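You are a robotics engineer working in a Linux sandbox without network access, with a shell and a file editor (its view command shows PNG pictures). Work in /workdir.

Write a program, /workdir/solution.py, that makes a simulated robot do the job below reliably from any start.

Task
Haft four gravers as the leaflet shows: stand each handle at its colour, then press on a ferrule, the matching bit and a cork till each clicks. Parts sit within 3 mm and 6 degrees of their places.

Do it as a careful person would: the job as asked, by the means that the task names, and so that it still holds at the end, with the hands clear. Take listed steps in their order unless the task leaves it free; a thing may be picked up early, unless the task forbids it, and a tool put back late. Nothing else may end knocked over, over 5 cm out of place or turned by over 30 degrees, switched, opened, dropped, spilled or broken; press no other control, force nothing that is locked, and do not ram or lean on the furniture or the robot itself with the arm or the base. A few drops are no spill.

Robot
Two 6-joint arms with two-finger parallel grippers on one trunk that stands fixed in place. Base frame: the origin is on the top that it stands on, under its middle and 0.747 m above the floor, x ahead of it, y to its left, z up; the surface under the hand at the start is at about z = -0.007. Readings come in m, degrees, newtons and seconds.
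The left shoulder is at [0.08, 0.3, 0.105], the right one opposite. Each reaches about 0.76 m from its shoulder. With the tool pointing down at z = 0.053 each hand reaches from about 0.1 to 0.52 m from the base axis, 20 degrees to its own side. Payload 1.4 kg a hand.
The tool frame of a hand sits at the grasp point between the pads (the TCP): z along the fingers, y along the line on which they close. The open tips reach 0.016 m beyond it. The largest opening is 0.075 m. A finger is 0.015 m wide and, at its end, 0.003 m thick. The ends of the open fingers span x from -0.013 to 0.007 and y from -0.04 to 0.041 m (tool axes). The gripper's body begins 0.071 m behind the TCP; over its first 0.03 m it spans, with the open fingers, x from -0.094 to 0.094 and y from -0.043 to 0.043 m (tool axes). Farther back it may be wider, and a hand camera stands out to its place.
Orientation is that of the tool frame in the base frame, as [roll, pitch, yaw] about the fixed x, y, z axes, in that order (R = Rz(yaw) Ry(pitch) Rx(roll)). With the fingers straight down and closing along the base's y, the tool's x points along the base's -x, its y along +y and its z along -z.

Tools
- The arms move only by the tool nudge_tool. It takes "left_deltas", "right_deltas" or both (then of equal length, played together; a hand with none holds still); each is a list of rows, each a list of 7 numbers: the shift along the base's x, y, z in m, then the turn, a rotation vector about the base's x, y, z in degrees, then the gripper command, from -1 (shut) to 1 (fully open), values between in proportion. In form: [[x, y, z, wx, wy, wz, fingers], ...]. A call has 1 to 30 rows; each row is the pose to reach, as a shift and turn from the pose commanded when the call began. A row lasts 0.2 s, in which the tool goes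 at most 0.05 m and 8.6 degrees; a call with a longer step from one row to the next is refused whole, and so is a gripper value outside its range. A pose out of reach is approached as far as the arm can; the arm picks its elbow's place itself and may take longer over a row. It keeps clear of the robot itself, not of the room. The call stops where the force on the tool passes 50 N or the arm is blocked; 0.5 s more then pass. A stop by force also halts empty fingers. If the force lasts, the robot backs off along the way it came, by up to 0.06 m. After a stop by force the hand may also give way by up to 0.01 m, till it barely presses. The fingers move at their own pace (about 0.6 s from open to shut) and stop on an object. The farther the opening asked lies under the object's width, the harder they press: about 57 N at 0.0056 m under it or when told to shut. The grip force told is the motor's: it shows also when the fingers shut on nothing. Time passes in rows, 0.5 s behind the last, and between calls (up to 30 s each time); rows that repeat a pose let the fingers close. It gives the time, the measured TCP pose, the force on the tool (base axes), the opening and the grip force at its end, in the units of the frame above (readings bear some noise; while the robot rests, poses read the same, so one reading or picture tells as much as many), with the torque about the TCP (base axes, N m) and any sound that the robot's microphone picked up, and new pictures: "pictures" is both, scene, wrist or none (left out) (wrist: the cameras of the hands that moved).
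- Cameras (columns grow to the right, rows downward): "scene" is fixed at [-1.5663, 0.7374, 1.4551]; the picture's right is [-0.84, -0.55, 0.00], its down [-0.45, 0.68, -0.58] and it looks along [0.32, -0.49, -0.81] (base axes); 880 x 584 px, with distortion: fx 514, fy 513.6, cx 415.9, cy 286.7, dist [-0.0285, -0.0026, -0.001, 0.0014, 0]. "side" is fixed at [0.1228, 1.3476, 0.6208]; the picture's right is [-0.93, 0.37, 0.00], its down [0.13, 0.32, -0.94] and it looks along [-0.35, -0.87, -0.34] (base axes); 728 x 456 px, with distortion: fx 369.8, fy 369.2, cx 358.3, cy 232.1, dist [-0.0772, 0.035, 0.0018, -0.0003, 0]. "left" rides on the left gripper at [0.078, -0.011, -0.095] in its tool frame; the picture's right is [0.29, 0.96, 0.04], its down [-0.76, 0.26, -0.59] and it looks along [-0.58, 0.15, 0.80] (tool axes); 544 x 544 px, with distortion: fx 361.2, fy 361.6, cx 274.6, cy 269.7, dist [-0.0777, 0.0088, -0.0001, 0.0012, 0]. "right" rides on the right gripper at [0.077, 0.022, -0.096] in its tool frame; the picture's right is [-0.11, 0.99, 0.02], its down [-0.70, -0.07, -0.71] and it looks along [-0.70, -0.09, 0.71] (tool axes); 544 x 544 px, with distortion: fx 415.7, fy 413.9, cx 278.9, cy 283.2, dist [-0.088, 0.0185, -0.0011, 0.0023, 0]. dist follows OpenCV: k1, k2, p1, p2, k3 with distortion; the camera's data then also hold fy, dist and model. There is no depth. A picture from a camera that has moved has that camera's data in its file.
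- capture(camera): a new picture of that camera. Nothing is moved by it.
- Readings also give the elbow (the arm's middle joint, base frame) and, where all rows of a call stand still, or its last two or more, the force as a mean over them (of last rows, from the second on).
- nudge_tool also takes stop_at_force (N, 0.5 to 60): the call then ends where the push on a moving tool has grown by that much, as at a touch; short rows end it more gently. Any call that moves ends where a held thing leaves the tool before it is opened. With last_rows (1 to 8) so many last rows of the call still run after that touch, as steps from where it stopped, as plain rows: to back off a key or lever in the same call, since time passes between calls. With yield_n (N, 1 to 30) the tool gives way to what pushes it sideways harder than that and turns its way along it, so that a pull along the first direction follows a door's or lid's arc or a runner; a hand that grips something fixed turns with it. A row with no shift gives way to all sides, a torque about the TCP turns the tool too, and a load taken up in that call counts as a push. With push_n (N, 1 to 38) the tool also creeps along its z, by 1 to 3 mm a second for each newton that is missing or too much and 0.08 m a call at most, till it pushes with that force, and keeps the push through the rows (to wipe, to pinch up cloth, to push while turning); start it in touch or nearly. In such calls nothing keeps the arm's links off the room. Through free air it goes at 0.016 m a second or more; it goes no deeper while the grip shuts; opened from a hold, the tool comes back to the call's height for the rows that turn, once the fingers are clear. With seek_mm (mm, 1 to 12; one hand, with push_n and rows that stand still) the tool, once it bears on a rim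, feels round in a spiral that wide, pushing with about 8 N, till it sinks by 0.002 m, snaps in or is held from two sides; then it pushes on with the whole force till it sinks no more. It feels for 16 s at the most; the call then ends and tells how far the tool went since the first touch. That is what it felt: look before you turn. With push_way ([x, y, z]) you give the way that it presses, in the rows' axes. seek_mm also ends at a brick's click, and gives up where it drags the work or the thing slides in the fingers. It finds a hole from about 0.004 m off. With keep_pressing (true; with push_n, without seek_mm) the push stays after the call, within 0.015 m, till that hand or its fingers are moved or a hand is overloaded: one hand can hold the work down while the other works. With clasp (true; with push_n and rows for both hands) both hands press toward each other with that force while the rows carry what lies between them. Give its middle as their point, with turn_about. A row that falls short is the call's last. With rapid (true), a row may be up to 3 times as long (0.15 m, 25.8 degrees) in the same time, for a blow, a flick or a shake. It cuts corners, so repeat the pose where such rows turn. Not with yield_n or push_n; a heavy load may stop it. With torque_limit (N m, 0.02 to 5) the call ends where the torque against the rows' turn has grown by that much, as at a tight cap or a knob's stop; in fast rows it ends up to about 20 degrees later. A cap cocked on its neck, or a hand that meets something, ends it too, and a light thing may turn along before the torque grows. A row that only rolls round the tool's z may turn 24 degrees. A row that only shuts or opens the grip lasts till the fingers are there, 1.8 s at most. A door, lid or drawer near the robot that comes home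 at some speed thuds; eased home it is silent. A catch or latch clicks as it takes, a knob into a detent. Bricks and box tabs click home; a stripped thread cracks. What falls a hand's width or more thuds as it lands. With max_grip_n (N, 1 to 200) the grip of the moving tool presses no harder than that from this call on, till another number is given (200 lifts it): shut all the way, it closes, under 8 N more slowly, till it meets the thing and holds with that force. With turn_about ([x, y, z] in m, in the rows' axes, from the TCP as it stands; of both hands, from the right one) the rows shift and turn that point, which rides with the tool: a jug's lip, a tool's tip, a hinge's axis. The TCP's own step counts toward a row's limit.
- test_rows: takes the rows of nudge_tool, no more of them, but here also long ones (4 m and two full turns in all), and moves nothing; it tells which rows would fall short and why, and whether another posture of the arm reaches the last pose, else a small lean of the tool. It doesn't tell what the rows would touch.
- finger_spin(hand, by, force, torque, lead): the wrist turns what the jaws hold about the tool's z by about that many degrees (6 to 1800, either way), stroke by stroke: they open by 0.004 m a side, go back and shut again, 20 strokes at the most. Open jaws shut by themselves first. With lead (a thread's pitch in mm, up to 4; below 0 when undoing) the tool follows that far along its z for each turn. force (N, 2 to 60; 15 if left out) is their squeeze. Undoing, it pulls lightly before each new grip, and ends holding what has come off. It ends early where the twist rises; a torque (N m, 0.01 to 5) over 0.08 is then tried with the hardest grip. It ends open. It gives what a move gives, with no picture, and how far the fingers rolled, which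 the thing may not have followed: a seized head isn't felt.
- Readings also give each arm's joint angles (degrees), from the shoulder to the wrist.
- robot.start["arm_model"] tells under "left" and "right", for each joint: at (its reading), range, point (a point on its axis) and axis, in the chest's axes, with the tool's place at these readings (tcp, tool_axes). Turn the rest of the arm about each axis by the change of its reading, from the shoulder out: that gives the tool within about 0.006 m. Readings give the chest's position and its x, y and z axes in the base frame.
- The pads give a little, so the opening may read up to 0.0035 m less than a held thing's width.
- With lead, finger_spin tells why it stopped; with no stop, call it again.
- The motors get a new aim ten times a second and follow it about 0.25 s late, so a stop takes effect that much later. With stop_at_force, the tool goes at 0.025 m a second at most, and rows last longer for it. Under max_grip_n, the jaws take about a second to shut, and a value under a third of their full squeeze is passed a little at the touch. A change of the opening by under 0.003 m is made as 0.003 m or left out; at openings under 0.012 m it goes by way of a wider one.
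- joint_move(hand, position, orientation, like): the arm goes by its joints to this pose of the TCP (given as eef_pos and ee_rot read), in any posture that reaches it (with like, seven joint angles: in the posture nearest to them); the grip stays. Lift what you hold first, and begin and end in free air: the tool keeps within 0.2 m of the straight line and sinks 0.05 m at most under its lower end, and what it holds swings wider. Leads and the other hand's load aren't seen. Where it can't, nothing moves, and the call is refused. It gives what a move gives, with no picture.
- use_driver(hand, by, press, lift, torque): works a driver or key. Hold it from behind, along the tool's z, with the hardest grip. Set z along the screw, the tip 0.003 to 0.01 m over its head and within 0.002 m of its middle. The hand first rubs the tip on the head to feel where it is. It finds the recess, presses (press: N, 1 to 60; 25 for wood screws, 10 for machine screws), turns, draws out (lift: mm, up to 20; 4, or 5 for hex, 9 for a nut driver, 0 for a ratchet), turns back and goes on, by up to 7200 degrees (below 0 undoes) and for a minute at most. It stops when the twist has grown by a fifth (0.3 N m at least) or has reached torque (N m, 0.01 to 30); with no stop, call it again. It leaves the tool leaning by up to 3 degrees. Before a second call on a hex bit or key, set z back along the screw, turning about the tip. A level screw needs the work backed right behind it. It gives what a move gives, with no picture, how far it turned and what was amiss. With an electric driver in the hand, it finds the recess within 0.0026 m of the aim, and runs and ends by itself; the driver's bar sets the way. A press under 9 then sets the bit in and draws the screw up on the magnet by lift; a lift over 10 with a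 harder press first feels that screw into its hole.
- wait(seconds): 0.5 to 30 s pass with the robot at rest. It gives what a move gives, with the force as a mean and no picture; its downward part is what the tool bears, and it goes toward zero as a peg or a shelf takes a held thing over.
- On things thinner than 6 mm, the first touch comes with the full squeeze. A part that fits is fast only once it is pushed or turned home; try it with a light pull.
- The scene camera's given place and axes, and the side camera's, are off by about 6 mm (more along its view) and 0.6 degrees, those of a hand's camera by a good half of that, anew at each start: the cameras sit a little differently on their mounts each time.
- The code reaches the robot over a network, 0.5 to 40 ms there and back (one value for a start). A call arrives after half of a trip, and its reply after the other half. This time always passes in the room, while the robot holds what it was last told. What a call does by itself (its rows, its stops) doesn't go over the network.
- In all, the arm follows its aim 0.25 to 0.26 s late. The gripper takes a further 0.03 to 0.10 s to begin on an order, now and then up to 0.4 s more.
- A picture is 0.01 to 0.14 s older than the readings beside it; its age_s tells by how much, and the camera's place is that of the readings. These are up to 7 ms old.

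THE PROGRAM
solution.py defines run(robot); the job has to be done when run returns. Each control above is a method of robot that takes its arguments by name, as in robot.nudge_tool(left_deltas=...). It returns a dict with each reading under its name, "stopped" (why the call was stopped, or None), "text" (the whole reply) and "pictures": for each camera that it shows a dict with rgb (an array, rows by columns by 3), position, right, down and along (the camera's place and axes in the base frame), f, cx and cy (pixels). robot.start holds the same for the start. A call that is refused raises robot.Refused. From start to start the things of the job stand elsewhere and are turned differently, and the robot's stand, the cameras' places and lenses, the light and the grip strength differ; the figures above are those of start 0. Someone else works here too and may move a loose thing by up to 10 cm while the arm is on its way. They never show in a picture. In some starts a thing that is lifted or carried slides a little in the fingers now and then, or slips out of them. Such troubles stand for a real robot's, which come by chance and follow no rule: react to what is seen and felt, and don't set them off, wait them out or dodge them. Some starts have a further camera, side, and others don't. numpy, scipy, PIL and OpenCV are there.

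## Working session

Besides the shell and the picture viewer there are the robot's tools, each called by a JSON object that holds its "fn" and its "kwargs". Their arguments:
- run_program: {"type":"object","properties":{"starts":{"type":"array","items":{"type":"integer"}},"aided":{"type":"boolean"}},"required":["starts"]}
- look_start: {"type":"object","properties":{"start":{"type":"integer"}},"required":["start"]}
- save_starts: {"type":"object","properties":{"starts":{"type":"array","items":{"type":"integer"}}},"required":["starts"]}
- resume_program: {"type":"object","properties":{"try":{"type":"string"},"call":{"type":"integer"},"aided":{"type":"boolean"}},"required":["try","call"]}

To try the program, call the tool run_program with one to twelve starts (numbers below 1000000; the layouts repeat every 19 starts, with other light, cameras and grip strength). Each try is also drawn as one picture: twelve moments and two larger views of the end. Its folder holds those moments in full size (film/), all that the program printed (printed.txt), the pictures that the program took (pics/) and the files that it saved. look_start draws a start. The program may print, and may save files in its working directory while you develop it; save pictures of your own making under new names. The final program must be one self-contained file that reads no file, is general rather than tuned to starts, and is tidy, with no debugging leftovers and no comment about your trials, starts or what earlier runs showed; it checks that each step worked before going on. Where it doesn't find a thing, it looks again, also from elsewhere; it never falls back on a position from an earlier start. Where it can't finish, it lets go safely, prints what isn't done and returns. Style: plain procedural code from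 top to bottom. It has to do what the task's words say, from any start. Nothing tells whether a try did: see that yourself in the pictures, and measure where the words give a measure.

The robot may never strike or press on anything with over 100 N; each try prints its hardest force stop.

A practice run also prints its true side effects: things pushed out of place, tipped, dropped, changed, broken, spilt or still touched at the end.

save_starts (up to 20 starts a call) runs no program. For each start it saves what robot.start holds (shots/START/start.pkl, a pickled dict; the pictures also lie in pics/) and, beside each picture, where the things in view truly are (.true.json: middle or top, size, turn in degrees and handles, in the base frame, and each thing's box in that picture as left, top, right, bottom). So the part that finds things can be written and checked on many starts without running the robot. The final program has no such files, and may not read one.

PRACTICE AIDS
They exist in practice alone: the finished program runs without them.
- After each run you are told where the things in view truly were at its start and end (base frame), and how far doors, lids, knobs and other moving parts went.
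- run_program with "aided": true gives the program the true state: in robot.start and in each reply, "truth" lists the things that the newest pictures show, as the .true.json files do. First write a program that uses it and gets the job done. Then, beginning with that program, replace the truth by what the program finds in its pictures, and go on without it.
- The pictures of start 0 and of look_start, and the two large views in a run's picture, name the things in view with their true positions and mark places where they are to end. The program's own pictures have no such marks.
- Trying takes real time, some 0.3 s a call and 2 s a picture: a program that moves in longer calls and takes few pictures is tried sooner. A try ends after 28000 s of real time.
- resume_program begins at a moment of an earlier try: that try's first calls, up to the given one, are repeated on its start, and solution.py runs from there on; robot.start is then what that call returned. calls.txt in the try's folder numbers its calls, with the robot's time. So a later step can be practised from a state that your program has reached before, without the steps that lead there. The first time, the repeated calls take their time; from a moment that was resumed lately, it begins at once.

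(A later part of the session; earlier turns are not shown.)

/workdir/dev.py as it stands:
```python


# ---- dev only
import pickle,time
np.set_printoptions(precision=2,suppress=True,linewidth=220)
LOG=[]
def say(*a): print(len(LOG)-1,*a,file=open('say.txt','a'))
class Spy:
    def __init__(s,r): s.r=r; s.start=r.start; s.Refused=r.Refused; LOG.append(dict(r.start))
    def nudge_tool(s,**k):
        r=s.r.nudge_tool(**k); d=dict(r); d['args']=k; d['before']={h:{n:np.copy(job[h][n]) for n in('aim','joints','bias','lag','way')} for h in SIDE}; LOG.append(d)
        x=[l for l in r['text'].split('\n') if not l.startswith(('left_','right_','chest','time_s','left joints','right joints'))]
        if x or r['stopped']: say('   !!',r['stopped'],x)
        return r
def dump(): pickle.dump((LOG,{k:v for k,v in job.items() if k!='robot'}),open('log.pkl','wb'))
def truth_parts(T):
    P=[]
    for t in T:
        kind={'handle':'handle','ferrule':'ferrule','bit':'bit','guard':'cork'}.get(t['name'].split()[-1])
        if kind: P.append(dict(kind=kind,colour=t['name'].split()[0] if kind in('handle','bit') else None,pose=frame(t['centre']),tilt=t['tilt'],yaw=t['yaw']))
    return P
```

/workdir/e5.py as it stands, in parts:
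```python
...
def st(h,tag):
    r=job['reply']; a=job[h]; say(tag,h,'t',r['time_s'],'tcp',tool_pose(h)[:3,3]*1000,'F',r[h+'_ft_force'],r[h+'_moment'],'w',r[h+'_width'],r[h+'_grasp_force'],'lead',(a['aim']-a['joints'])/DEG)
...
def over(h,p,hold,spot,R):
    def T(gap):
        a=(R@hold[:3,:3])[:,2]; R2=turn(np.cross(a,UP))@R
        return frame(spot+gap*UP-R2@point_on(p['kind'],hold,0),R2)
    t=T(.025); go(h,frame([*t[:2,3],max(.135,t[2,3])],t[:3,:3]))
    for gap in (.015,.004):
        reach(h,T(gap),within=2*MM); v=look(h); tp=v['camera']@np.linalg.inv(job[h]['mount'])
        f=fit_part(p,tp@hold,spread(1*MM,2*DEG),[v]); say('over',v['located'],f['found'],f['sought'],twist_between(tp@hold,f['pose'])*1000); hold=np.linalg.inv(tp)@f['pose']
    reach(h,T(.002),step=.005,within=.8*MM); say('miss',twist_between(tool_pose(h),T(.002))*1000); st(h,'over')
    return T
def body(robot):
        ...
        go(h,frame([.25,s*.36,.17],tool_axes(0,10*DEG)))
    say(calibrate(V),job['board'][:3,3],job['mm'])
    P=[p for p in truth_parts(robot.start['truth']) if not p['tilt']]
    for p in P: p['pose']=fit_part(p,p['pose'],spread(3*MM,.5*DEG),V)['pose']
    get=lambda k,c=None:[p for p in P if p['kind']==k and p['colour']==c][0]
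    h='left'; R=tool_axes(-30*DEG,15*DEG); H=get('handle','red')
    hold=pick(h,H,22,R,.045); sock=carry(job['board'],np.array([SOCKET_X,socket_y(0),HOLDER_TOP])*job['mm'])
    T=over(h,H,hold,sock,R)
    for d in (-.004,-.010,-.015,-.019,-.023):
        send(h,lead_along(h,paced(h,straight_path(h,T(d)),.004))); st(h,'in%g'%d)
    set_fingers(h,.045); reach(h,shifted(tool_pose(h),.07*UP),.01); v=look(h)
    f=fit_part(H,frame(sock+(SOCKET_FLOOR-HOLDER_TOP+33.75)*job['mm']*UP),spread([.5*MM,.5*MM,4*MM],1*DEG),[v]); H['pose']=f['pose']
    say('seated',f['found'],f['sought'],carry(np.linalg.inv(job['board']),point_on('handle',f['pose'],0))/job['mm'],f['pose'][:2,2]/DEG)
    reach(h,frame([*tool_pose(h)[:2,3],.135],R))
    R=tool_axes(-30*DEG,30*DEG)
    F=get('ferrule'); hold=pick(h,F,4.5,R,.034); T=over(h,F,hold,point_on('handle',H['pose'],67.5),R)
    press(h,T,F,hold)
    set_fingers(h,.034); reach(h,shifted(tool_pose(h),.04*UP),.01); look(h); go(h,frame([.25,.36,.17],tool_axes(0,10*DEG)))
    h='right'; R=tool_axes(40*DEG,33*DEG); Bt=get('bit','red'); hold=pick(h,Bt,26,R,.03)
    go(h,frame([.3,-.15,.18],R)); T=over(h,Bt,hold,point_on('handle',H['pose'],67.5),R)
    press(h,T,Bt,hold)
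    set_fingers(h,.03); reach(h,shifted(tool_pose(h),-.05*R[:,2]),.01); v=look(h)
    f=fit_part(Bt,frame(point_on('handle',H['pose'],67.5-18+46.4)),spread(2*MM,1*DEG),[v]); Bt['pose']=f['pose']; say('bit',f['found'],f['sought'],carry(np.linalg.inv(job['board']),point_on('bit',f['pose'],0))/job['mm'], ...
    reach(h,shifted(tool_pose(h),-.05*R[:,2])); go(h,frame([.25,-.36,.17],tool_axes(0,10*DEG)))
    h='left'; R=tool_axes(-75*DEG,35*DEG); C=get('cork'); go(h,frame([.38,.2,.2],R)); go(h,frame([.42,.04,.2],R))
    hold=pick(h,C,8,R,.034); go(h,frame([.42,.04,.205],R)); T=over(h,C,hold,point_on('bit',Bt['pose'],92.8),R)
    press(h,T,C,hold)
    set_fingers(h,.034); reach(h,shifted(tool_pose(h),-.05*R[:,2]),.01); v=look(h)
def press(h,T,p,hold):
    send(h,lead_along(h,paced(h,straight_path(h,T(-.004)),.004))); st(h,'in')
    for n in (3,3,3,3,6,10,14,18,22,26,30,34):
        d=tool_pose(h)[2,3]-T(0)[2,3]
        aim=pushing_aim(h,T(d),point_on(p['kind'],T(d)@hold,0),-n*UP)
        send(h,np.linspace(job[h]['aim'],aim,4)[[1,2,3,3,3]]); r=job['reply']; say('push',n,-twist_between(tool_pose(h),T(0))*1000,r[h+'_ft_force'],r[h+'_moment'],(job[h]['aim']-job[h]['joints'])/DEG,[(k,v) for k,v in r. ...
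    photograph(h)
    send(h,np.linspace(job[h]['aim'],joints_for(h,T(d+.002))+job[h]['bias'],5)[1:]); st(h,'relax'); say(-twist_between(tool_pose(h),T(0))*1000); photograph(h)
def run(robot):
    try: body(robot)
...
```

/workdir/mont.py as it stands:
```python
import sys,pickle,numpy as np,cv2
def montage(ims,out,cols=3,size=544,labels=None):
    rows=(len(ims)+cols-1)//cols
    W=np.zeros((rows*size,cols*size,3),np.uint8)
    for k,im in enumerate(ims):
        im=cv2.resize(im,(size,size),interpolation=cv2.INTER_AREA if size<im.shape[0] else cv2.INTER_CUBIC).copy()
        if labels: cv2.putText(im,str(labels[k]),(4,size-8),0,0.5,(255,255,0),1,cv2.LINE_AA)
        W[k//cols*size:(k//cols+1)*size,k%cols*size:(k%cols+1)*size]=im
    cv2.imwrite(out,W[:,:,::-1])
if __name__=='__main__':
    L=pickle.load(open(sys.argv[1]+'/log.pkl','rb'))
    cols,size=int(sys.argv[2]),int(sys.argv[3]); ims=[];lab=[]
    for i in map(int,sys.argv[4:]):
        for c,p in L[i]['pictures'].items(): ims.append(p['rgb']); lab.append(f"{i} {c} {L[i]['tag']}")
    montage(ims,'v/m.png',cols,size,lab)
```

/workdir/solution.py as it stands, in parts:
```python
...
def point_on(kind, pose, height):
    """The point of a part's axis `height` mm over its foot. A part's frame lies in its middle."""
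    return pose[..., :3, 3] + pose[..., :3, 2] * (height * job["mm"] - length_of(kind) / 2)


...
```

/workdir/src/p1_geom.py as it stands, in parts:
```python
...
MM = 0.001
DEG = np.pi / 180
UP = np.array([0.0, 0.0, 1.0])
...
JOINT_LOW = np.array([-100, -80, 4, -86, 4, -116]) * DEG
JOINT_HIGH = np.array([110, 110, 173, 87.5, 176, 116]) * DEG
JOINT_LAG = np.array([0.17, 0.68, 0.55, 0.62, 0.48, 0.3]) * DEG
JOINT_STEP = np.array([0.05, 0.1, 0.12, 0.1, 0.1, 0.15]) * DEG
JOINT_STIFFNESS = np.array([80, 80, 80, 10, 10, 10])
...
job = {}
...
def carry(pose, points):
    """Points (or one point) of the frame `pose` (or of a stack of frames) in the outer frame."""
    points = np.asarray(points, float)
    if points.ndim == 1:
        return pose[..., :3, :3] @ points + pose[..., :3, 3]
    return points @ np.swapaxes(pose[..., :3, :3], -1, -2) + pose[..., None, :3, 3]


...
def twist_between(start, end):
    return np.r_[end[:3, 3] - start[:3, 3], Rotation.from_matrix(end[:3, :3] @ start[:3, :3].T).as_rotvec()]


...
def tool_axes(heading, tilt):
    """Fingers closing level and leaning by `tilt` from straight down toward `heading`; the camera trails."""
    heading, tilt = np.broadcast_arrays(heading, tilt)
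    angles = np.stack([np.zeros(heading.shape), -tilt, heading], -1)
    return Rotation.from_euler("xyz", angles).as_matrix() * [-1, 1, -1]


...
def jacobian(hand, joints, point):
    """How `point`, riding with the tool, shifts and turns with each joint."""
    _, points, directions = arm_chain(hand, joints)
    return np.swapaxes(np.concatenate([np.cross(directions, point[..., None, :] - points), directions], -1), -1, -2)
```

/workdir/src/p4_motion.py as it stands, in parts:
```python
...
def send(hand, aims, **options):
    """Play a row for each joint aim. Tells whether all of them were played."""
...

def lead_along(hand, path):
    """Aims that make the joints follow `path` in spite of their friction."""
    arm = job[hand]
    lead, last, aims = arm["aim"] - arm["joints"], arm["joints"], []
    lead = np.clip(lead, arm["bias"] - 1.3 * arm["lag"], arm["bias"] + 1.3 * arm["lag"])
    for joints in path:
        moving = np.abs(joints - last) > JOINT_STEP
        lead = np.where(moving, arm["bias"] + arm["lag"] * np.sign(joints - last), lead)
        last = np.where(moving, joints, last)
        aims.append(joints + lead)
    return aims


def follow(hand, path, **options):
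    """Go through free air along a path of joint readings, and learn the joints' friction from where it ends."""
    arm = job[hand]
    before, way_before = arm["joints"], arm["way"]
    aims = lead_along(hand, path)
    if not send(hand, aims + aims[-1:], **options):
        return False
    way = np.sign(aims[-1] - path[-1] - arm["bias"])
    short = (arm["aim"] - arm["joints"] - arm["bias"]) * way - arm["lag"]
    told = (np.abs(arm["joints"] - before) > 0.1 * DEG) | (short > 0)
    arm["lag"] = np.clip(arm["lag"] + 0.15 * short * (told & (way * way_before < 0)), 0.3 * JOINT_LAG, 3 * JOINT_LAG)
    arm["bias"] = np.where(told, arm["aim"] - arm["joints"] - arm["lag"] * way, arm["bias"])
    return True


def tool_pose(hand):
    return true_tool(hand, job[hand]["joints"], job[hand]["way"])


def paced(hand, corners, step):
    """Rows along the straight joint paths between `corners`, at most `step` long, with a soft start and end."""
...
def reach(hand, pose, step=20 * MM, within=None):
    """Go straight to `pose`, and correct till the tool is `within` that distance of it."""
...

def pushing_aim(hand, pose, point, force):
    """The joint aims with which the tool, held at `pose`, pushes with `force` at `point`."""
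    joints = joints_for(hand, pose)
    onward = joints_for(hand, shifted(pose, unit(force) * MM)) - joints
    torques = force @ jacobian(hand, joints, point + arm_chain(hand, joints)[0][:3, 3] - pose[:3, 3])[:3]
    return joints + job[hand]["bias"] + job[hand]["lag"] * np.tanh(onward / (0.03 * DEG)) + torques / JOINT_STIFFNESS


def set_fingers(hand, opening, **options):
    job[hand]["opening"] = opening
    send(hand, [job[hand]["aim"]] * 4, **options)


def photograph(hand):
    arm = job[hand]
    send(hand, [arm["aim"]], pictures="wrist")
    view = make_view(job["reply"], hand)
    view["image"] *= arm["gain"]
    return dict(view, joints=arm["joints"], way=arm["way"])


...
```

{"fn": "run_program", "kwargs": {"starts": [0], "aided": true}}

```text
start 0: the program crashed; ended at 196 s after 137 calls; force stops 0; side effects: hg ferrule0 is still touched; hg steel red does not stay where it was left; picture: runs/007_start0/film.png
truly, at the start (base frame, m): red banded handle middle [0.342, 0.188, 0.038], turned -81.0 degrees; blue banded handle middle [0.159, 0.216, 0.027], turned 36.0 degrees; green banded handle middle [0.394, 0.196, 0.038], turned -81.0 degrees; yellow banded handle middle [0.289, 0.18, 0.038], turned -81.0 degrees; brass ferrule middle [0.241, 0.111, 0.01], turned -129.0 degrees; red banded bit middle [0.347, -0.202, 0.054], turned -81.0 degrees; cork guard middle [0.362, 0.144, 0.012], turned -168.0 degrees; brass ferrule middle [0.264, 0.008, 0.01], turned -81.0 degrees; blue banded bit middle [0.297, -0.231, 0.051], turned 72.0 degrees; cork guard middle [0.422, 0.032, 0.016], turned -81.0 degrees; brass ferrule middle [0.272, -0.045, 0.01], turned -81.0 degrees; green banded bit middle [0.442, -0.207, 0.051],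 turned 108.0 degrees; cork guard middle [0.485, -0.072, 0.001], turned -76.0 degrees; yellow banded bit middle [0.399, -0.194, 0.054], turned -81.0 degrees; cork guard middle [0.492, -0.125, 0.001], turned -166.0 degrees; graver parts board middle [0.344, -0.007, 0.009], turned -81.0 degrees
truly, at the end (base frame, m): red banded handle middle [0.339, 0.073, 0.046], turned -84.0 degrees; blue banded handle middle [0.159, 0.216, 0.027], turned 36.0 degrees; green banded handle middle [0.395, 0.196, 0.038], turned -81.0 degrees; yellow banded handle middle [0.29, 0.18, 0.038], turned -81.0 degrees; brass ferrule middle [0.338, 0.073, 0.075], turned -127.0 degrees; red banded bit middle [0.288, -0.108, 0.015], turned -130.0 degrees; cork guard middle [0.362, 0.144, 0.012], turned -168.0 degrees; brass ferrule middle [0.264, 0.008, 0.01], turned -81.0 degrees; blue banded bit middle [0.297, -0.231, 0.051], turned 72.0 degrees; cork guard middle [0.422, 0.032, 0.016], turned -81.0 degrees; brass ferrule middle [0.272, -0.045, 0.01], turned -81.0 degrees; green banded bit middle [0.442, -0.207, 0.051], turned 108.0 degrees; cork guard middle [0.485, -0.072, 0.001], turned -76.0 degrees; brass ferrule middle [0.266, -0.078, 0.01], turned -80.0 degrees; yellow banded bit middle [0.399, -0.194, 0.054], turned -81.0 degrees; cork guard middle [0.492, -0.125, 0.001], turned -166.0 degrees
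Traceback (most recent call last):
  File "solution.py", line 835, in run
    try: body(robot)
         ~~~~^^^^^^^
  File "solution.py", line 818, in body
    press(h,T,Bt,hold)
    ~~~~~^^^^^^^^^^^^^
  File "solution.py", line 833, in press
    send(h,np.linspace(job[h]['aim'],joints_for(h,T(d+.002))+job[h]['bias'],5)[1:]); st(h,'relax'); say(-twist_between(tool_pose(h),T(0))*1000); photograph(h)
    ~~~~^^^^^^^^^^^^^^^^^^^^^^^^^^^^^^^^^^^^^^^^^^^^^^^^^^^^^^^^^^^^^^^^^^^^^^^^^^^
  File "solution.py", line 640, in send
    reply = job["reply"] = job["robot"].nudge_tool(**{hand + "_deltas": rows}, **options)
                           ~~~~~~~~~~~~~~~~~~~~~~~^^^^^^^^^^^^^^^^^^^^^^^^^^^^^^^^^^^^^^^
  File "solution.py", line 753, in nudge_tool
    r=s.r.nudge_tool(**k); d=dict(r); d['args']=k; d['before']={h:{n:np.copy(job[h][n]) for n in('aim','joints','bias','lag','way')} for h in SIDE}; LOG.append(d)
Refused: row 1 steps farther than a row can; nothing moved
```

```bash
cd /workdir; cat runs/007_start0/say.txt | cut -c1-220 | tail -n +14
```

```text
46 in-0.015 left t 74.3 tcp [335.39  74.55  56.37] F [0.3, 0.4, -0.4] [0.03, 0.04, -0.02] w 0.0284 57.1 lead [ 0.23  0.73  0.26 -0.55 -0.4  -0.3 ]
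47 in-0.019 left t 75.4 tcp [335.24  73.93  53.65] F [-0.4, -0.1, 0.6] [0.03, 0.04, 0.02] w 0.0284 57.4 lead [ 0.07  0.57  0.63 -0.94  0.32 -0.21]
48 in-0.023 left t 76.7 tcp [335.6   74.22  53.07] F [-1.2, -0.2, 4.2] [0.01, -0.03, 0.03] w 0.0284 56.5 lead [-0.14  0.63  1.13 -1.61 -0.42 -0.08]
51 seated 195 253 [ 5.25 79.39  8.44] [-0.75  0.36]
55 pre True 85 96
60 at left t 93.9 tcp [233.62 117.19  26.27] F [-0.4, 0.7, 0.0] [-0.03, -0.03, 0.01] w 0.0335 0.1 lead [ 0.27  0.76 -0.65  0.14 -0.47 -0.13]
60 miss [ 0.78 -1.06  0.21 -5.51 -4.26  7.28]
62 shut left t 96.2 tcp [233.52 117.    26.22] F [0.5, -0.1, 0.0] [0.03, -0.01, 0.01] w 0.0176 56.6 lead [ 0.37  0.8  -0.65  0.16 -0.33 -0.04]
63 held 58 68 [ 0.44  0.44  0.16 -2.14 -7.34 -0.01]
66 lifted 53 66 [ -0.23  -0.17  -0.06 -11.26  18.12  -0.4 ] [ 0.97  0.43  0.42 13.4  19.01 52.35]
69 over True 54 67 [ 0.1   0.07  0.02  5.19 -6.64 -0.03]
74 over True 55 68 [-0.22 -0.17 -0.03 -8.53 10.76  0.02]
78 miss [-0.16 -0.63 -0.63 -2.06  0.49 -1.5 ]
78 over left t 114.7 tcp [329.28  79.19 104.49] F [1.4, 0.1, -0.2] [-0.04, 0.0, -0.05] w 0.0176 57.3 lead [ 0.26 -0.65  0.58  0.17  0.14  0.06]
79 in left t 116.0 tcp [330.37  76.   101.2 ] F [-0.1, 1.0, 4.2] [0.03, -0.01, 0.0] w 0.0176 57.3 lead [ 0.07  0.71  1.   -0.61 -0.76  0.06]
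80 push 3 [ 0.44 -1.59 -1.22 -3.74 -6.23 -3.53] [-0.7, 0.7, 5.8] [0.01, -0.01, -0.02] [-0.04  1.21  1.01  1.4  -0.42  0.16] []
81 push 3 [ 0.44 -1.59 -1.22 -3.74 -6.23 -3.53] [-1.6, 0.2, 4.2] [0.02, -0.01, -0.01] [-0.03  1.23  1.12  1.27 -0.42  0.16] []
82 push 3 [ 0.44 -1.59 -1.22 -3.74 -6.23 -3.53] [-0.4, -0.8, 4.5] [0.0, 0.01, 0.0] [-0.03  1.23  1.12  1.27 -0.42  0.16] []
83 push 3 [ 0.44 -1.59 -1.22 -3.74 -6.23 -3.53] [-0.4, 0.6, 4.1] [-0.02, 0.02, -0.02] [-0.03  1.23  1.12  1.27 -0.42  0.16] []
84 push 6 [ 0.21 -1.42 -1.58 -2.81 -4.92 -3.32] [0.3, 0.4, 8.8] [0.03, 0.01, 0.02] [-0.05  1.93  1.82  2.73 -0.65  0.16] []
85 push 10 [-0.17 -1.11 -2.5  -0.85 -2.38 -3.28] [-0.7, 0.6, 12.0] [0.06, -0.07, 0.0] [-0.03  2.83  2.78  4.62 -0.93  0.17] []
86 push 14 [-0.87 -0.51 -3.29  1.75  0.26 -3.28] [-0.2, 0.9, 17.2] [0.09, -0.06, 0.01] [-0.21  3.84  3.8   6.32 -1.31  0.19] []
87 push 18 [-2.7   1.13 -5.62  9.51  9.6  -2.74] [-1.2, 0.0, 20.4] [0.08, -0.08, 0.02] [-0.07  4.72  4.72  7.76 -1.59  0.18] []
88 push 22 [-4.02  2.26 -9.85 14.72 15.23 -5.11] [0.1, -0.1, 24.1] [0.07, -0.1, 0.03] [-0.05  5.65  5.42  9.69 -1.84  0.35] []
89 push 26 [ -4.05   2.3  -10.76  16.16  16.69  -4.53] [-0.9, -0.4, 31.0] [0.12, -0.16, -0.01] [-0.18  6.69  7.13 10.78 -2.27  0.34] []
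90 push 30 [ -4.55   2.74 -11.35  16.48  16.74  -5.19] [-0.9, 0.1, 31.5] [0.09, -0.18, -0.01] [-0.22  7.83  8.01 12.7  -2.57  0.41] []
91 push 34 [ -4.86   3.07 -12.04  17.81  17.79  -6.18] [-1.4, -0.5, 36.5] [0.11, -0.2, 0.0] [-0.14  8.83  8.95 14.61 -2.84  0.49] []
93 relax left t 136.5 tcp [330.62  76.83 100.53] F [-1.7, 0.7, 4.6] [0.01, 0.02, -0.01] w 0.0176 57.1 lead [-0.23  0.82  0.56 -0.38 -0.55  0.24]
93 [  1.5   -1.73  -1.32 -10.95 -20.32  -3.63]
101 pre True 85 200
104 at right t 153.6 tcp [ 340.76 -205.5    50.29] F [0.9, -0.8, 0.4] [0.04, 0.04, 0.0] w 0.0299 0.1 lead [ 0.19  0.22  0.81 -0.9   0.49  0.24]
104 miss [-0.67 -0.37  0.01  2.48 -2.67 -3.39]
106 shut right t 155.8 tcp [ 340.95 -205.65   50.08] F [-0.2, -0.8, 5.0] [-0.03, 0.1, 0.0] w 0.0104 57.3 lead [ 0.07  0.26  0.72 -0.72  0.2   0.02]
107 held 10 83 [  1.16  -1.72  -0.05 -33.42 -22.7    0.43]
110 lifted 69 87 [-0.8   1.39 -0.3  42.72  6.85  0.75] [ 0.84  0.48  0.36 10.09 18.83 52.35]
111    !! stopped in row 6 (right hand): the held thing left the tool; the commanded pose is now the measured one ['heard: thud', 'stopped in row 6 (right hand): the held thing left the tool; the commanded pose is now th
114 over True 5 65 [ 0.02  0.02  0.07 -0.1  -0.39  0.  ]
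118 over True 14 64 [ 0.03 -0.16 -0.03 -4.33  3.3  -0.05]
122 miss [-0.89 -1.59  1.41 -6.59  5.36  0.05]
122 over right t 175.4 tcp [331.29  71.33 124.  ] F [0.4, 0.3, 0.3] [-0.04, 0.03, 0.03] w 0.0 43.7 lead [-0.39  0.63  0.08 -0.45  0.4   0.24]
123 in right t 176.5 tcp [330.96  69.78 121.67] F [-0.3, 0.9, 0.7] [-0.02, 0.01, -0.01] w 0.0 43.5 lead [-0.35  0.73  0.42 -0.69  0.31  0.25]
124 push 3 [ -3.1   -5.03  -9.16 -25.14  17.63   0.45] [0.6, -0.5, 0.3] [0.02, -0.05, -0.02] [-0.15  0.73  0.09  0.4  -0.05  0.44] []
125 push 3 [ -4.89  -8.18 -16.51 -39.59  26.62  -1.13] [-0.1, 0.3, 1.0] [-0.04, 0.02, 0.04] [-0.17  0.79  0.52 -0.89 -0.15  0.41] []
126 push 3 [ -4.51  -7.62 -24.31 -36.24  24.97  -0.33] [-0.4, -0.4, 1.2] [0.0, -0.01, 0.01] [-0.15  0.91  0.34 -0.5  -0.08  0.44] []
127 push 3 [ -3.18  -5.95 -24.43 -29.12  19.88  -2.3 ] [-1.3, -0.5, 7.1] [-0.02, 0.02, 0.02] [-0.23  1.1   1.8  -1.56 -0.15  0.34] []
128 push 6 [ -4.46  -7.24 -26.5  -30.05  22.13  -0.05] [-1.5, -1.1, 7.0] [0.05, -0.07, 0.01] [-0.12  2.37  1.75  0.49 -0.23  0.44] []
129 push 10 [ -5.38  -8.38 -27.98 -32.51  24.49   0.5 ] [-1.4, -0.7, 14.2] [0.01, 0.01, 0.01] [-0.08  3.86  2.69  2.35 -0.5   0.49] []
130 push 14 [ -5.88  -9.23 -28.77 -32.47  24.53  -0.41] [-2.6, -2.4, 16.8] [0.08, -0.06, -0.02] [-0.23  5.39  3.51  4.47 -0.85  0.46] []
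131 push 18 [ -6.75 -10.17 -29.76 -36.66  28.86  -0.44] [-2.4, -3.0, 20.3] [0.07, -0.07, 0.02] [-0.22  6.66  4.58  6.19 -1.1   0.45] []
132 push 22 [ -8.29 -12.14 -36.08 -51.44  40.29   1.05] [-2.5, -1.1, 23.0] [0.12, -0.15, 0.04] [-0.21  7.43  5.36  8.   -1.33  0.55] []
133 push 26 [ -8.78 -12.64 -37.98 -49.08  39.6    1.6 ] [-2.3, -2.2, 29.2] [0.11, -0.12, 0.0] [-0.22  9.19  6.75  9.56 -1.6   0.59] []
134 push 30 [ -9.4  -12.52 -38.73 -51.16  39.91   2.6 ] [-2.6, -1.9, 34.1] [0.19, -0.16, 0.04] [-0.31 10.48  8.02 11.34 -2.01  0.6 ] []
135 push 34 [ -9.87 -12.95 -39.56 -52.52  41.06   4.07] [-1.8, -1.6, 38.2] [0.19, -0.23, 0.02] [-0.32 11.84  8.93 13.44 -2.27  0.7 ] []
```

```bash
cd /workdir && cat > m2.py <<'E'
import sys,pickle,numpy as np
from mont import montage
L,J=pickle.load(open(sys.argv[1]+'/log.pkl','rb'))[:2]
cols,size=int(sys.argv[2]),int(sys.argv[3]); ims=[];lab=[]; crop=None
for a in sys.argv[4:]:
    if ',' in a: crop=list(map(int,a.split(','))); continue
    lo,hi=(map(int,a.split('-')) if '-' in a else (int(a),int(a)))
    for i in range(lo,min(hi+1,len(L))):
        for c,p in L[i]['pictures'].items():
            im=p['rgb']
            if crop: im=im[crop[1]:crop[1]+crop[2],crop[0]:crop[0]+crop[2]]
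            ims.append(im); lab.append(f"{i} {c}")
montage(ims,'v/m.png',cols,size,lab)
E
python m2.py runs/007_start0 4 380 100,60,340 74-110; grep -n "sound\|heard" runs/007_start0/say.txt | cut -c1-200; python -c "
import pickle
L,J=pickle.load(open('runs/007_start0/log.pkl','rb')); print([k for k in L[111] if not k.startswith(('left','right'))]); print(L[111].get('heard'))"
```

```text
49:111    !! stopped in row 6 (right hand): the held thing left the tool; the commanded pose is now the measured one ['heard: thud', 'stopped in row 6 (right hand): the held thing left the tool; the c
['stopped', 'text', 'time_s', 'chest position', 'chest axes', 'heard', 'stopped in row 6 (right hand)', 'truth', 'pictures', 'args', 'before']
thud
```

View /workdir/v/m.png

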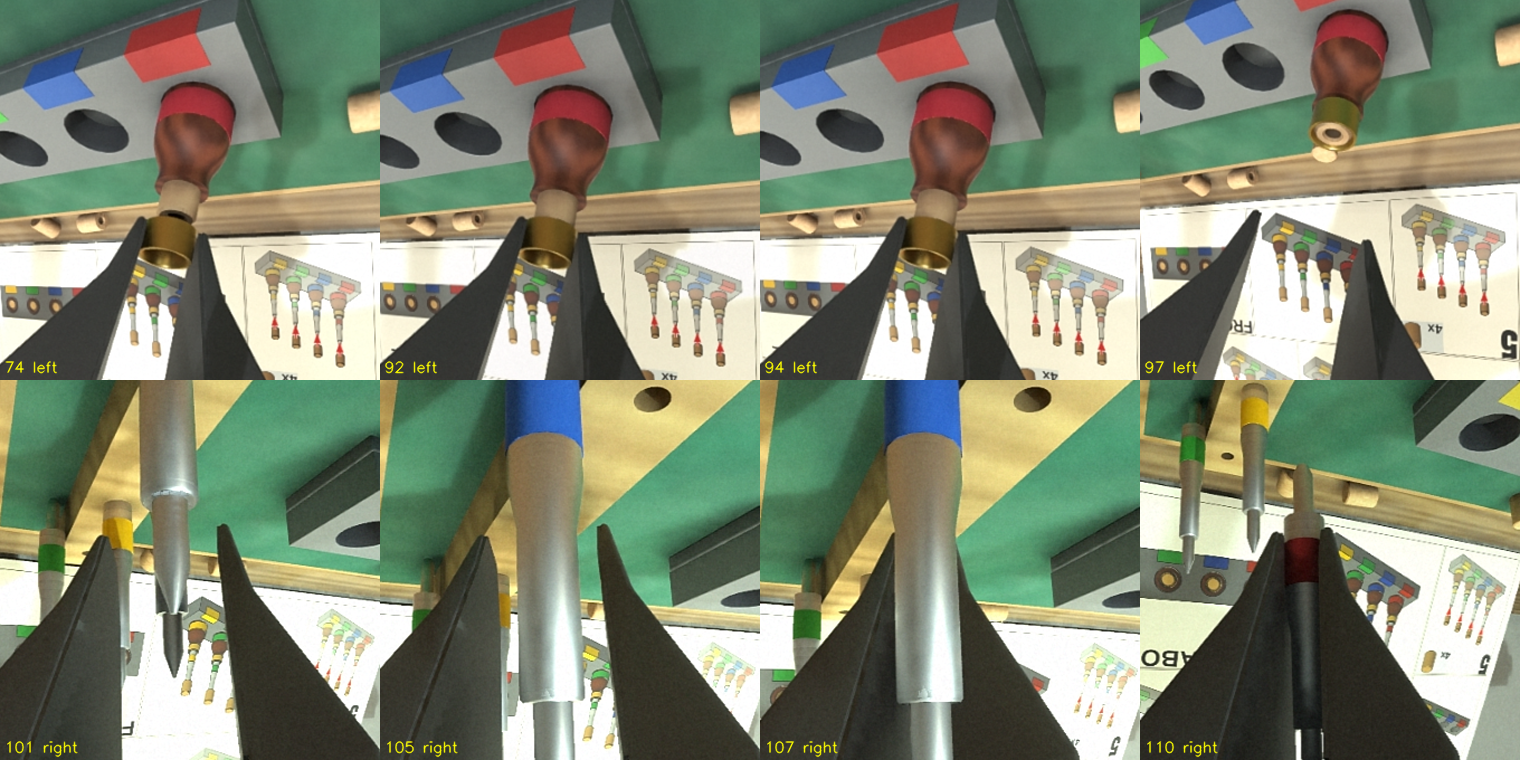

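```bash
cd /workdir && python - <<'E'
s=open('src/p4_motion.py').read()
a=s.index('def lead_along'); b=s.index('def tool_pose')
s=s[:a]+'''def lead_along(hand, path):
    """Aims that make the joints follow `path` in spite of their friction."""
    arm = job[hand]
    pending = np.clip(arm["aim"] - arm["joints"] - arm["bias"], -1.5 * arm["lag"], 1.5 * arm["lag"])
    if np.abs(path[-1] - arm["joints"]).max() > 1.5 * DEG:
        pending *= 0
    lead, last, aims = np.zeros(6), arm["joints"], []
    for joints in path:
        way = np.sign(joints - last) * (np.abs(joints - last) > JOINT_STEP)
        lead = np.where(way, way * np.maximum(arm["lag"], way * pending), lead)
        last = np.where(way, joints, last)
        aims.append(np.where(lead, joints, last) + arm["bias"] + lead)
    return aims


def follow(hand, path, **options):
    """Go through free air along a path of joint readings, and learn the joints' friction from where it ends."""
    arm = job[hand]
    before, aims = arm["joints"], lead_along(hand, path)
    if not send(hand, aims + aims[-1:], **options):
        return False
    way = np.sign(aims[-1] - path[-1] - arm["bias"])
    short = (arm["aim"] - arm["joints"] - arm["bias"]) * way - arm["lag"]
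    short = np.clip(short, -JOINT_LAG, JOINT_LAG) * (np.abs(arm["joints"] - before) > 0.2 * DEG)
    arm["lag"] = np.clip(arm["lag"] + 0.12 * short, 0.3 * JOINT_LAG, 3 * JOINT_LAG)
    arm["bias"] = arm["bias"] + 0.12 * short * way
    return True


'''+s[b:]
a=s.index('def pushing_aim'); b=s.index('def set_fingers')
s=s[:a]+'''def trim(hand, local, goal, within=0.3 * MM):
    """Bring the tool's point `local` over `goal` by the wrist alone, which makes the finest steps.

    Gives the turn of the shoulder that lowers the point onto the goal from there.
    """
    arm = job[hand]
    for attempt in range(9):
        point = carry(tool_pose(hand), local)
        slopes = jacobian(hand, arm["joints"], point)[:3, [1, 3, 4]]
        turns = np.linalg.solve(slopes, goal - point)
        wanted = turns * (np.linalg.norm(slopes * turns, axis=0) > within * (1 + 0.12 * attempt))
        if not wanted[1:].any() or attempt == 8:
            return turns[0]
        follow(hand, [arm["joints"] + [0, 0, 0, wanted[1], wanted[2], 0]])


def push(hand, point, force, sink=0.0):
    """Press straight down with `force` at `point`, as it would be after sinking by `sink`."""
    arm = job[hand]
    slopes = jacobian(hand, arm["joints"], point)
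    onward = np.linalg.solve(slopes, np.r_[-UP, 0, 0, 0])
    aim = (arm["joints"] + arm["bias"] + sink * onward - force * slopes[2] / JOINT_STIFFNESS
           + arm["lag"] * np.tanh(2 * onward) * (force > 0))
    aims = paced(hand, [arm["aim"], np.clip(aim, JOINT_LOW, JOINT_HIGH)], 12 * MM)
    return send(hand, [*aims, aims[-1], aims[-1]])


'''+s[b:]
s=s.replace('else 4)','else 3)')
open('src/p4_motion.py','w').write(s)
s=open('src/p1_geom.py').read()
s=s.replace('[0.05, 0.1, 0.12, 0.1, 0.1, 0.15]','[0.08, 0.12, 0.18, 0.06, 0.06, 0.2]')
open('src/p1_geom.py','w').write(s)
s=open('e5.py').read()
s=s.replace('''    reach(h,T(.002),step=.005,within=.8*MM); say('miss',twist_between(tool_pose(h),T(.002))*1000); st(h,'over')
''','''    loc=point_on(p['kind'],hold,0); goal=carry(tool_pose(h)@np.linalg.inv(tp),spot); say('res',(goal-spot)*1000)
    sh=trim(h,loc,goal); say('trimmed',(carry(tool_pose(h),loc)-goal)*1000)
    q=job[h]['joints']; send(h,lead_along(h,np.linspace(q,q+[0,sh+.8*DEG,0,0,0,0],6))); say('lowered',(carry(tool_pose(h),loc)-goal)*1000,job[h]['force'])
''')
a=s.index('def press'); b=s.index('def run')
s=s[:a]+'''def press(h,T,p,hold):
    for n,sink in ((1,.005),(1,.005),(2,.005),(3,.003),(6,0),(10,0),(14,0),(18,0),(22,0),(26,0),(30,0),(34,0)):
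        push(h,point_on(p['kind'],tool_pose(h)@hold,0),n,sink); r=job['reply']; say('push',n,-twist_between(tool_pose(h),T(0))*1000,r[h+'_ft_force'],r[h+'_moment'],(job[h]['aim']-job[h]['joints'])/DEG)
        if 'heard' in r: break
    photograph(h)
    for n in (n/2,2,0):
        push(h,point_on(p['kind'],tool_pose(h)@hold,0),n); say('relax',-twist_between(tool_pose(h),T(0))*1000,job[h]['force'])
    photograph(h)
'''+s[b:]
s=s.replace("(-.004,-.010,-.015,-.019,-.023)","(-.019,)").replace("tool_axes(40*DEG,33*DEG)","tool_axes(65*DEG,33*DEG)")
open('e5.py','w').write(s)
E
cat src/p*.py dev.py e5.py > solution.py
```

```text
(no output)
```

{"fn": "run_program", "kwargs": {"starts": [0,19,38], "aided": true}}

```text
start 0: the program ran to its end; ended at 242 s after 167 calls; force stops 0; side effects: none; picture: runs/008_start0/film.png
truly, at the start (base frame, m): red banded handle middle [0.342, 0.188, 0.038], turned -81.0 degrees; blue banded handle middle [0.159, 0.216, 0.027], turned 36.0 degrees; green banded handle middle [0.394, 0.196, 0.038], turned -81.0 degrees; yellow banded handle middle [0.289, 0.18, 0.038], turned -81.0 degrees; brass ferrule middle [0.241, 0.111, 0.01], turned -129.0 degrees; red banded bit middle [0.347, -0.202, 0.054], turned -81.0 degrees; cork guard middle [0.362, 0.144, 0.012], turned -168.0 degrees; brass ferrule middle [0.264, 0.008, 0.01], turned -81.0 degrees; blue banded bit middle [0.297, -0.231, 0.051], turned 72.0 degrees; cork guard middle [0.422, 0.032, 0.016], turned -81.0 degrees; brass ferrule middle [0.272, -0.045, 0.01], turned -81.0 degrees; green banded bit middle [0.442, -0.207, 0.051], turned 108.0 degrees; cork guard middle [0.485, -0.072, 0.001], turned -76.0 degrees; yellow banded bit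 middle [0.399, -0.194, 0.054], turned -81.0 degrees; cork guard middle [0.492, -0.125, 0.001], turned -166.0 degrees; graver parts board middle [0.344, -0.007, 0.009], turned -81.0 degrees
truly, at the end (base frame, m): red banded handle middle [0.338, 0.072, 0.046], turned -84.0 degrees; blue banded handle middle [0.159, 0.216, 0.027], turned 36.0 degrees; green banded handle middle [0.395, 0.196, 0.038], turned -81.0 degrees; yellow banded handle middle [0.29, 0.18, 0.038], turned -81.0 degrees; brass ferrule middle [0.338, 0.072, 0.074], turned -129.0 degrees; red banded bit middle [0.338, 0.072, 0.109], turned -80.0 degrees; cork guard middle [0.362, 0.144, 0.012], turned -168.0 degrees; brass ferrule middle [0.264, 0.008, 0.01], turned -81.0 degrees; blue banded bit middle [0.297, -0.231, 0.051], turned 72.0 degrees; cork guard middle [0.338, 0.072, 0.149], turned -82.0 degrees; brass ferrule middle [0.272, -0.045, 0.01], turned -81.0 degrees; green banded bit middle [0.442, -0.208, 0.051], turned 108.0 degrees; cork guard middle [0.485, -0.072, 0.001], turned -76.0 degrees; brass ferrule middle [0.28, -0.097, 0.01], turned -81.0 degrees; yellow banded bit middle [0.399, -0.194, 0.054], turned -81.0 degrees; cork guard middle [0.492, -0.125, 0.001], turned -166.0 degrees

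start 19: the program ran to its end; ended at 222 s after 155 calls; force stops 0; side effects: none; picture: runs/008_start19/film.png
truly, at the start (base frame, m): red banded handle middle [0.342, 0.188, 0.038], turned -81.0 degrees; blue banded handle middle [0.159, 0.216, 0.027], turned 36.0 degrees; green banded handle middle [0.394, 0.196, 0.038], turned -81.0 degrees; yellow banded handle middle [0.289, 0.18, 0.038], turned -81.0 degrees; red banded bit middle [0.347, -0.202, 0.054], turned -81.0 degrees; cork guard middle [0.361, 0.144, 0.012], turned -164.0 degrees; brass ferrule middle [0.264, 0.008, 0.01], turned -81.0 degrees; blue banded bit middle [0.297, -0.231, 0.051], turned 72.0 degrees; cork guard middle [0.422, 0.032, 0.016], turned -81.0 degrees; brass ferrule middle [0.272, -0.045, 0.01], turned -81.0 degrees; green banded bit middle [0.442, -0.207, 0.051], turned 108.0 degrees; cork guard middle [0.485, -0.072, 0.001], turned -76.0 degrees; yellow banded bit middle [0.399, -0.194, 0.054], turned -81.0 degrees; cork guard middle [0.492, -0.125, 0.001], turned -166.0 degrees; graver parts board middle [0.344, -0.007, 0.009], turned -81.0 degrees; iron hafting holder middle [0.344, -0.007, 0.017], turned -81.0 degrees
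truly, at the end (base frame, m): red banded handle middle [0.338, 0.072, 0.046], turned -81.0 degrees; blue banded handle middle [0.159, 0.216, 0.027], turned 36.0 degrees; green banded handle middle [0.395, 0.196, 0.038], turned -81.0 degrees; yellow banded handle middle [0.29, 0.18, 0.038], turned -81.0 degrees; red banded bit middle [0.338, 0.072, 0.109], turned -80.0 degrees; brass ferrule middle [0.338, 0.072, 0.074], turned -81.0 degrees; blue banded bit middle [0.297, -0.282, 0.005], turned -40.0 degrees; cork guard middle [0.338, 0.072, 0.149], turned -82.0 degrees; brass ferrule middle [0.272, -0.045, 0.01], turned -81.0 degrees; green banded bit middle [0.442, -0.207, 0.051], turned 108.0 degrees; cork guard middle [0.485, -0.072, 0.001], turned -76.0 degrees; brass ferrule middle [0.28, -0.097, 0.01], turned -81.0 degrees; yellow banded bit middle [0.399, -0.194, 0.054], turned -81.0 degrees; cork guard middle [0.492, -0.125, 0.001], turned -166.0 degrees; iron hafting holder middle [0.345, -0.007, 0.017], turned -82.0 degrees; graver parts board middle [0.344, -0.007, 0.009], turned -81.0 degrees

start 38: the program ran to its end; ended at 241 s after 163 calls; force stops 0; side effects: none; picture: runs/008_start38/film.png
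truly, at the start (base frame, m): red banded handle middle [0.342, 0.188, 0.038], turned -81.0 degrees; blue banded handle middle [0.159, 0.216, 0.027], turned 36.0 degrees; green banded handle middle [0.394, 0.196, 0.038], turned -81.0 degrees; yellow banded handle middle [0.289, 0.18, 0.038], turned -81.0 degrees; brass ferrule middle [0.241, 0.111, 0.01], turned -129.0 degrees; red banded bit middle [0.347, -0.202, 0.054], turned -81.0 degrees; cork guard middle [0.361, 0.144, 0.012], turned -164.0 degrees; blue banded bit middle [0.297, -0.231, 0.051], turned 72.0 degrees; cork guard middle [0.422, 0.032, 0.016], turned -81.0 degrees; green banded bit middle [0.442, -0.207, 0.051], turned 108.0 degrees; cork guard middle [0.485, -0.072, 0.001], turned -76.0 degrees; yellow banded bit middle [0.399, -0.194, 0.054], turned -81.0 degrees; cork guard middle [0.492, -0.125, 0.001], turned -166.0 degrees; graver parts board middle [0.344, -0.007, 0.009], turned -81.0 degrees; iron hafting holder middle [0.344, -0.007, 0.017], turned -81.0 degrees; graver leaflet middle [0.624, -0.035, 0.126], turned -83.0 degrees
truly, at the end (base frame, m): red banded handle middle [0.338, 0.072, 0.046], turned -83.0 degrees; blue banded handle middle [0.159, 0.216, 0.027], turned 36.0 degrees; green banded handle middle [0.395, 0.196, 0.038], turned -81.0 degrees; yellow banded handle middle [0.29, 0.18, 0.038], turned -81.0 degrees; brass ferrule middle [0.338, 0.072, 0.074], turned -133.0 degrees; red banded bit middle [0.338, 0.072, 0.109], turned -75.0 degrees; brass ferrule middle [0.264, 0.008, 0.01], turned -81.0 degrees; blue banded bit middle [0.318, -0.279, 0.005], turned 16.0 degrees; cork guard middle [0.338, 0.072, 0.149], turned -82.0 degrees; brass ferrule middle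 [0.272, -0.045, 0.01], turned -81.0 degrees; green banded bit middle [0.442, -0.207, 0.051], turned 108.0 degrees; cork guard middle [0.485, -0.072, 0.001], turned -76.0 degrees; brass ferrule middle [0.28, -0.097, 0.01], turned -81.0 degrees; yellow banded bit middle [0.399, -0.194, 0.054], turned -81.0 degrees; cork guard middle [0.492, -0.125, 0.001], turned -166.0 degrees; iron hafting holder middle [0.345, -0.007, 0.017], turned -82.0 degrees
```

```bash
cd /workdir; cat runs/008_start0/say.txt | grep -v " at \| shut " | cut -c1-150
```

```text
20 True [ 0.34 -0.01  0.01] 0.0009997502740866253
23 pre True 191 259
27 miss [-1.17  0.8  -2.19  2.77  4.73  1.47]
30 held 180 225 [ 0.22  1.22  0.2   1.96 -2.    0.03]
33 lifted 186 226 [-0.02 -0.13  0.   -4.1   0.94 -0.  ] [ 0.27  0.12  0.21  3.19  5.04 52.36]
36 over True 179 226 [-0.04  0.02  0.01  0.82  1.23  0.  ]
38 over True 182 226 [ 0.04 -0.03 -0.08  0.12  1.9   0.01]
38 res [-0.07 -0.22 -0.02]
45 trimmed [ 0.48 -0.14  4.32]
46 lowered [-0.21  0.42 -1.81] [-0.8  0.8  0. ]
47 in-0.019 left t 74.1 tcp [335.41  74.76  55.72] F [1.9, -0.5, 1.2] [0.02, 0.02, -0.05] w 0.0284 56.7 lead [ 0.2  -0.43  0.46 -0.53  0.35  0.04]
50 seated 192 255 [ 5.36 79.87  8.07] [-0.61  0.42]
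54 pre True 83 96
56 miss [-0.03 -0.3   0.27 -2.52  0.32  0.43]
59 held 58 65 [ 0.46 -0.83 -0.14 -7.52  3.45 -0.02]
62 lifted 50 67 [-0.24 -0.1   0.08 -8.94  7.76 -0.07] [ 1.    0.45  0.44 14.42 17.08 52.35]
65 over True 58 65 [-0.01  0.17  0.08  6.22 -6.33 -0.03]
67 over True 51 64 [-0.17 -0.06 -0.01 -4.37  5.01  0.01]
67 res [ 0.21  0.05 -0.01]
68 trimmed [0.13 0.08 4.95]
69 lowered [ 0.37 -0.06 -0.12] [-0.6  0.9  2.3]
70 push 1 [-1.38  1.59 -7.68 17.63 13.15  2.1 ] [-0.2, 0.3, 0.4] [-0.01, 0.01, 0.01] [-0.    0.69  0.27 -0.25 -0.11  0.11]
71 push 1 [  1.67  -1.15 -10.23   5.44   0.1    2.53] [-1.0, -1.0, 4.3] [0.01, 0.04, 0.01] [ 0.02  0.76  0.92  0.67 -0.15  0.04]
72 push 2 [  2.14  -1.61 -10.74   4.19  -0.99   3.57] [-1.2, -1.2, 8.1] [0.04, 0.03, 0.02] [-0.1   1.1   1.83 -0.51 -0.32  0.01]
73 push 3 [  1.75  -1.49 -11.03   1.53  -3.24   2.14] [-1.8, 0.4, 8.0] [0.01, 0.02, 0.0] [-0.07  1.62  1.37  0.54 -0.17  0.16]
74 push 6 [  1.3   -1.4  -11.38   3.1    1.07   2.95] [-0.3, 0.4, 8.9] [0.01, 0.0, 0.02] [ 0.02  1.8   2.06  2.07 -0.49  0.04]
75 push 10 [  0.39  -1.04 -12.17   3.3    4.6    2.51] [-2.1, 0.4, 11.7] [-0.06, -0.08, 0.01] [ 0.08  2.96  2.66  4.21 -0.81  0.15]
76 push 14 [ -0.28  -0.94 -13.01   3.62   8.27   3.51] [-0.1, 0.1, 15.7] [-0.06, -0.03, 0.03] [-0.12  3.81  3.71  6.06 -1.14  0.08]
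77 push 18 [ -2.21   0.27 -15.38   7.79  15.83   1.72] [-0.8, 1.4, 19.9] [-0.07, -0.06, 0.02] [ 0.01  4.83  4.32  7.85 -1.42  0.32]
78    !! None ['heard: snap']
78 push 22 [ -4.01   1.25 -20.58  15.46  29.35   1.92] [0.0, 1.1, 22.2] [-0.16, -0.11, -0.01] [ 0.09  5.23  5.22  9.6  -1.68  0.21]
80 relax [ -1.1   -1.24 -14.18  -1.48   9.49   1.95] [-1.3  1.6 16.4]
81 relax [ -0.13  -1.97 -12.42  -6.83   2.91   3.05] [-0.9  1.1  7.5]
82 relax [  0.27  -2.25 -11.73  -7.95   1.56   3.42] [-0.1  1.1  2.4]
90 pre True 140 200
94 miss [ 0.2  -0.09 -0.94 -0.81  4.49 -0.89]
97 held 47 90 [ 0.41  0.68 -0.68 14.33 -7.23 -0.04]
100 lifted 66 90 [ 0.06  0.04 -0.    7.   -6.36 -0.07] [ 0.5   0.7   0.32 18.21 13.86 52.35]
104 over True 61 93 [-0.13  0.04  0.    2.5   7.55 -0.06]
107 over True 63 90 [ 0.04 -0.12  0.01 -5.05 -5.29 -0.03]
107 res [-0.13 -0.04 -0.02]
114 trimmed [0.44 0.02 2.16]
115 lowered [-0.34 -1.46 -5.22] [-0.2 -1.   0.1]
116 push 1 [  0.45   0.47  -7.89 -15.88   1.93   0.36] [0.7, 0.3, 2.0] [0.03, 0.02, -0.01] [-0.02  0.19  1.17 -0.07  0.15  0.16]
117 push 1 [  0.37   0.23 -11.4  -17.24   2.54  -0.48] [0.5, 0.8, 0.3] [0.03, 0.05, 0.01] [-0.1   0.18  1.25 -0.54 -0.02 -0.01]
118 push 2 [  0.8    0.68 -14.13 -13.31  -0.46  -1.15] [0.6, 0.8, 3.7] [0.01, 0.01, -0.02] [-0.03  0.75  1.34  0.35  0.08 -0.01]
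119 push 3 [  0.68   0.63 -15.19 -10.89  -1.43   0.2 ] [-0.6, 0.9, 5.7] [0.01, -0.01, -0.03] [0.09 1.19 1.5  0.78 0.28 0.11]
120 push 6 [  0.13  -0.44 -18.7  -15.41   0.69   0.22] [0.1, 1.6, 4.9] [0.02, -0.02, -0.04] [-0.02  1.93  1.42  2.96  0.32  0.07]
121    !! None ['heard: snap']
121 push 10 [  0.15  -0.56 -20.38 -19.12   2.18  -0.19] [-0.7, -0.2, 10.9] [0.13, -0.04, 0.01] [-0.18  3.02  3.04  4.57  0.56 -0.01]
123 relax [  0.36   0.09 -19.7  -13.66  -0.21   0.16] [-0.4 -0.5  6.5]
124 relax [  0.67   0.67 -19.18 -10.74  -1.56   0.78] [-0.6 -0.6  3.9]
125 relax [  0.77   0.97 -18.6   -9.37  -2.14  -0.44] [-1.2 -0.8  0.6]
129 bit 127 200 [ 4.72 79.08 57.74] [-0.02 -0.15]
136 pre True 64 78
140 miss [ 0.23  0.06  1.27 -0.26 -0.63  0.82]
143 held 27 31 [-0.94 -0.51  0.96 -0.78 -5.72 -0.  ]
146 lifted 30 34 [-0.09 -0.28 -0.36 25.35  6.85  0.35] [ 0.43  0.83  0.23 15.66 20.37 52.35]
150 over True 30 34 [-0.29 -0.23 -0.04  1.21  8.19 -0.02]
152 over True 31 35 [-0.08 -0.06 -0.02  2.38  0.43 -0.01]
152 res [0.16 0.09 0.03]
153 trimmed [-0.56  0.28  3.64]
154 lowered [ 0.83 -0.65 -6.55] [-0.6  0.1 -0.5]
155 push 1 [ -0.58   0.59 -12.6   26.47  37.83   2.33] [0.9, -0.2, 0.0] [-0.01, 0.04, -0.01] [-0.05 -0.43  0.7  -0.8   0.06 -0.04]
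156 push 1 [  0.65  -0.22 -15.57  23.11  32.23   1.18] [0.6, -0.7, 2.6] [0.0, 0.0, 0.0] [-0.07 -0.33  1.12 -0.17  0.2   0.03]
157 push 2 [  2.04  -1.27 -16.29  13.54  18.67   1.43] [0.9, 0.1, 4.2] [0.05, 0.01, 0.02] [-0.03  0.44  1.23  0.57  0.47 -0.1 ]
158 push 3 [  3.17  -1.96 -16.42   8.76  11.16   0.91] [0.7, 0.1, 6.1] [0.02, 0.06, 0.0] [ 0.06  0.41  1.58  0.77  0.67 -0.01]
159    !! None ['heard: snap']
159 push 6 [  2.02  -0.76 -17.86  12.73  13.21   2.34] [-0.4, 1.1, 5.9] [-0.05, -0.01, 0.0] [-0.04  1.24  1.48  2.22  1.11 -0.09]
161 relax [  2.15  -0.8  -17.47  11.51  11.27   3.36] [-0.6  0.   6.3]
162 relax [  2.15  -0.85 -17.11  11.58  11.19   2.63] [0.  0.1 4.2]
163 relax [  2.13  -0.91 -16.74  10.28  10.56   3.27] [-0.4  1.1  0.3]
```

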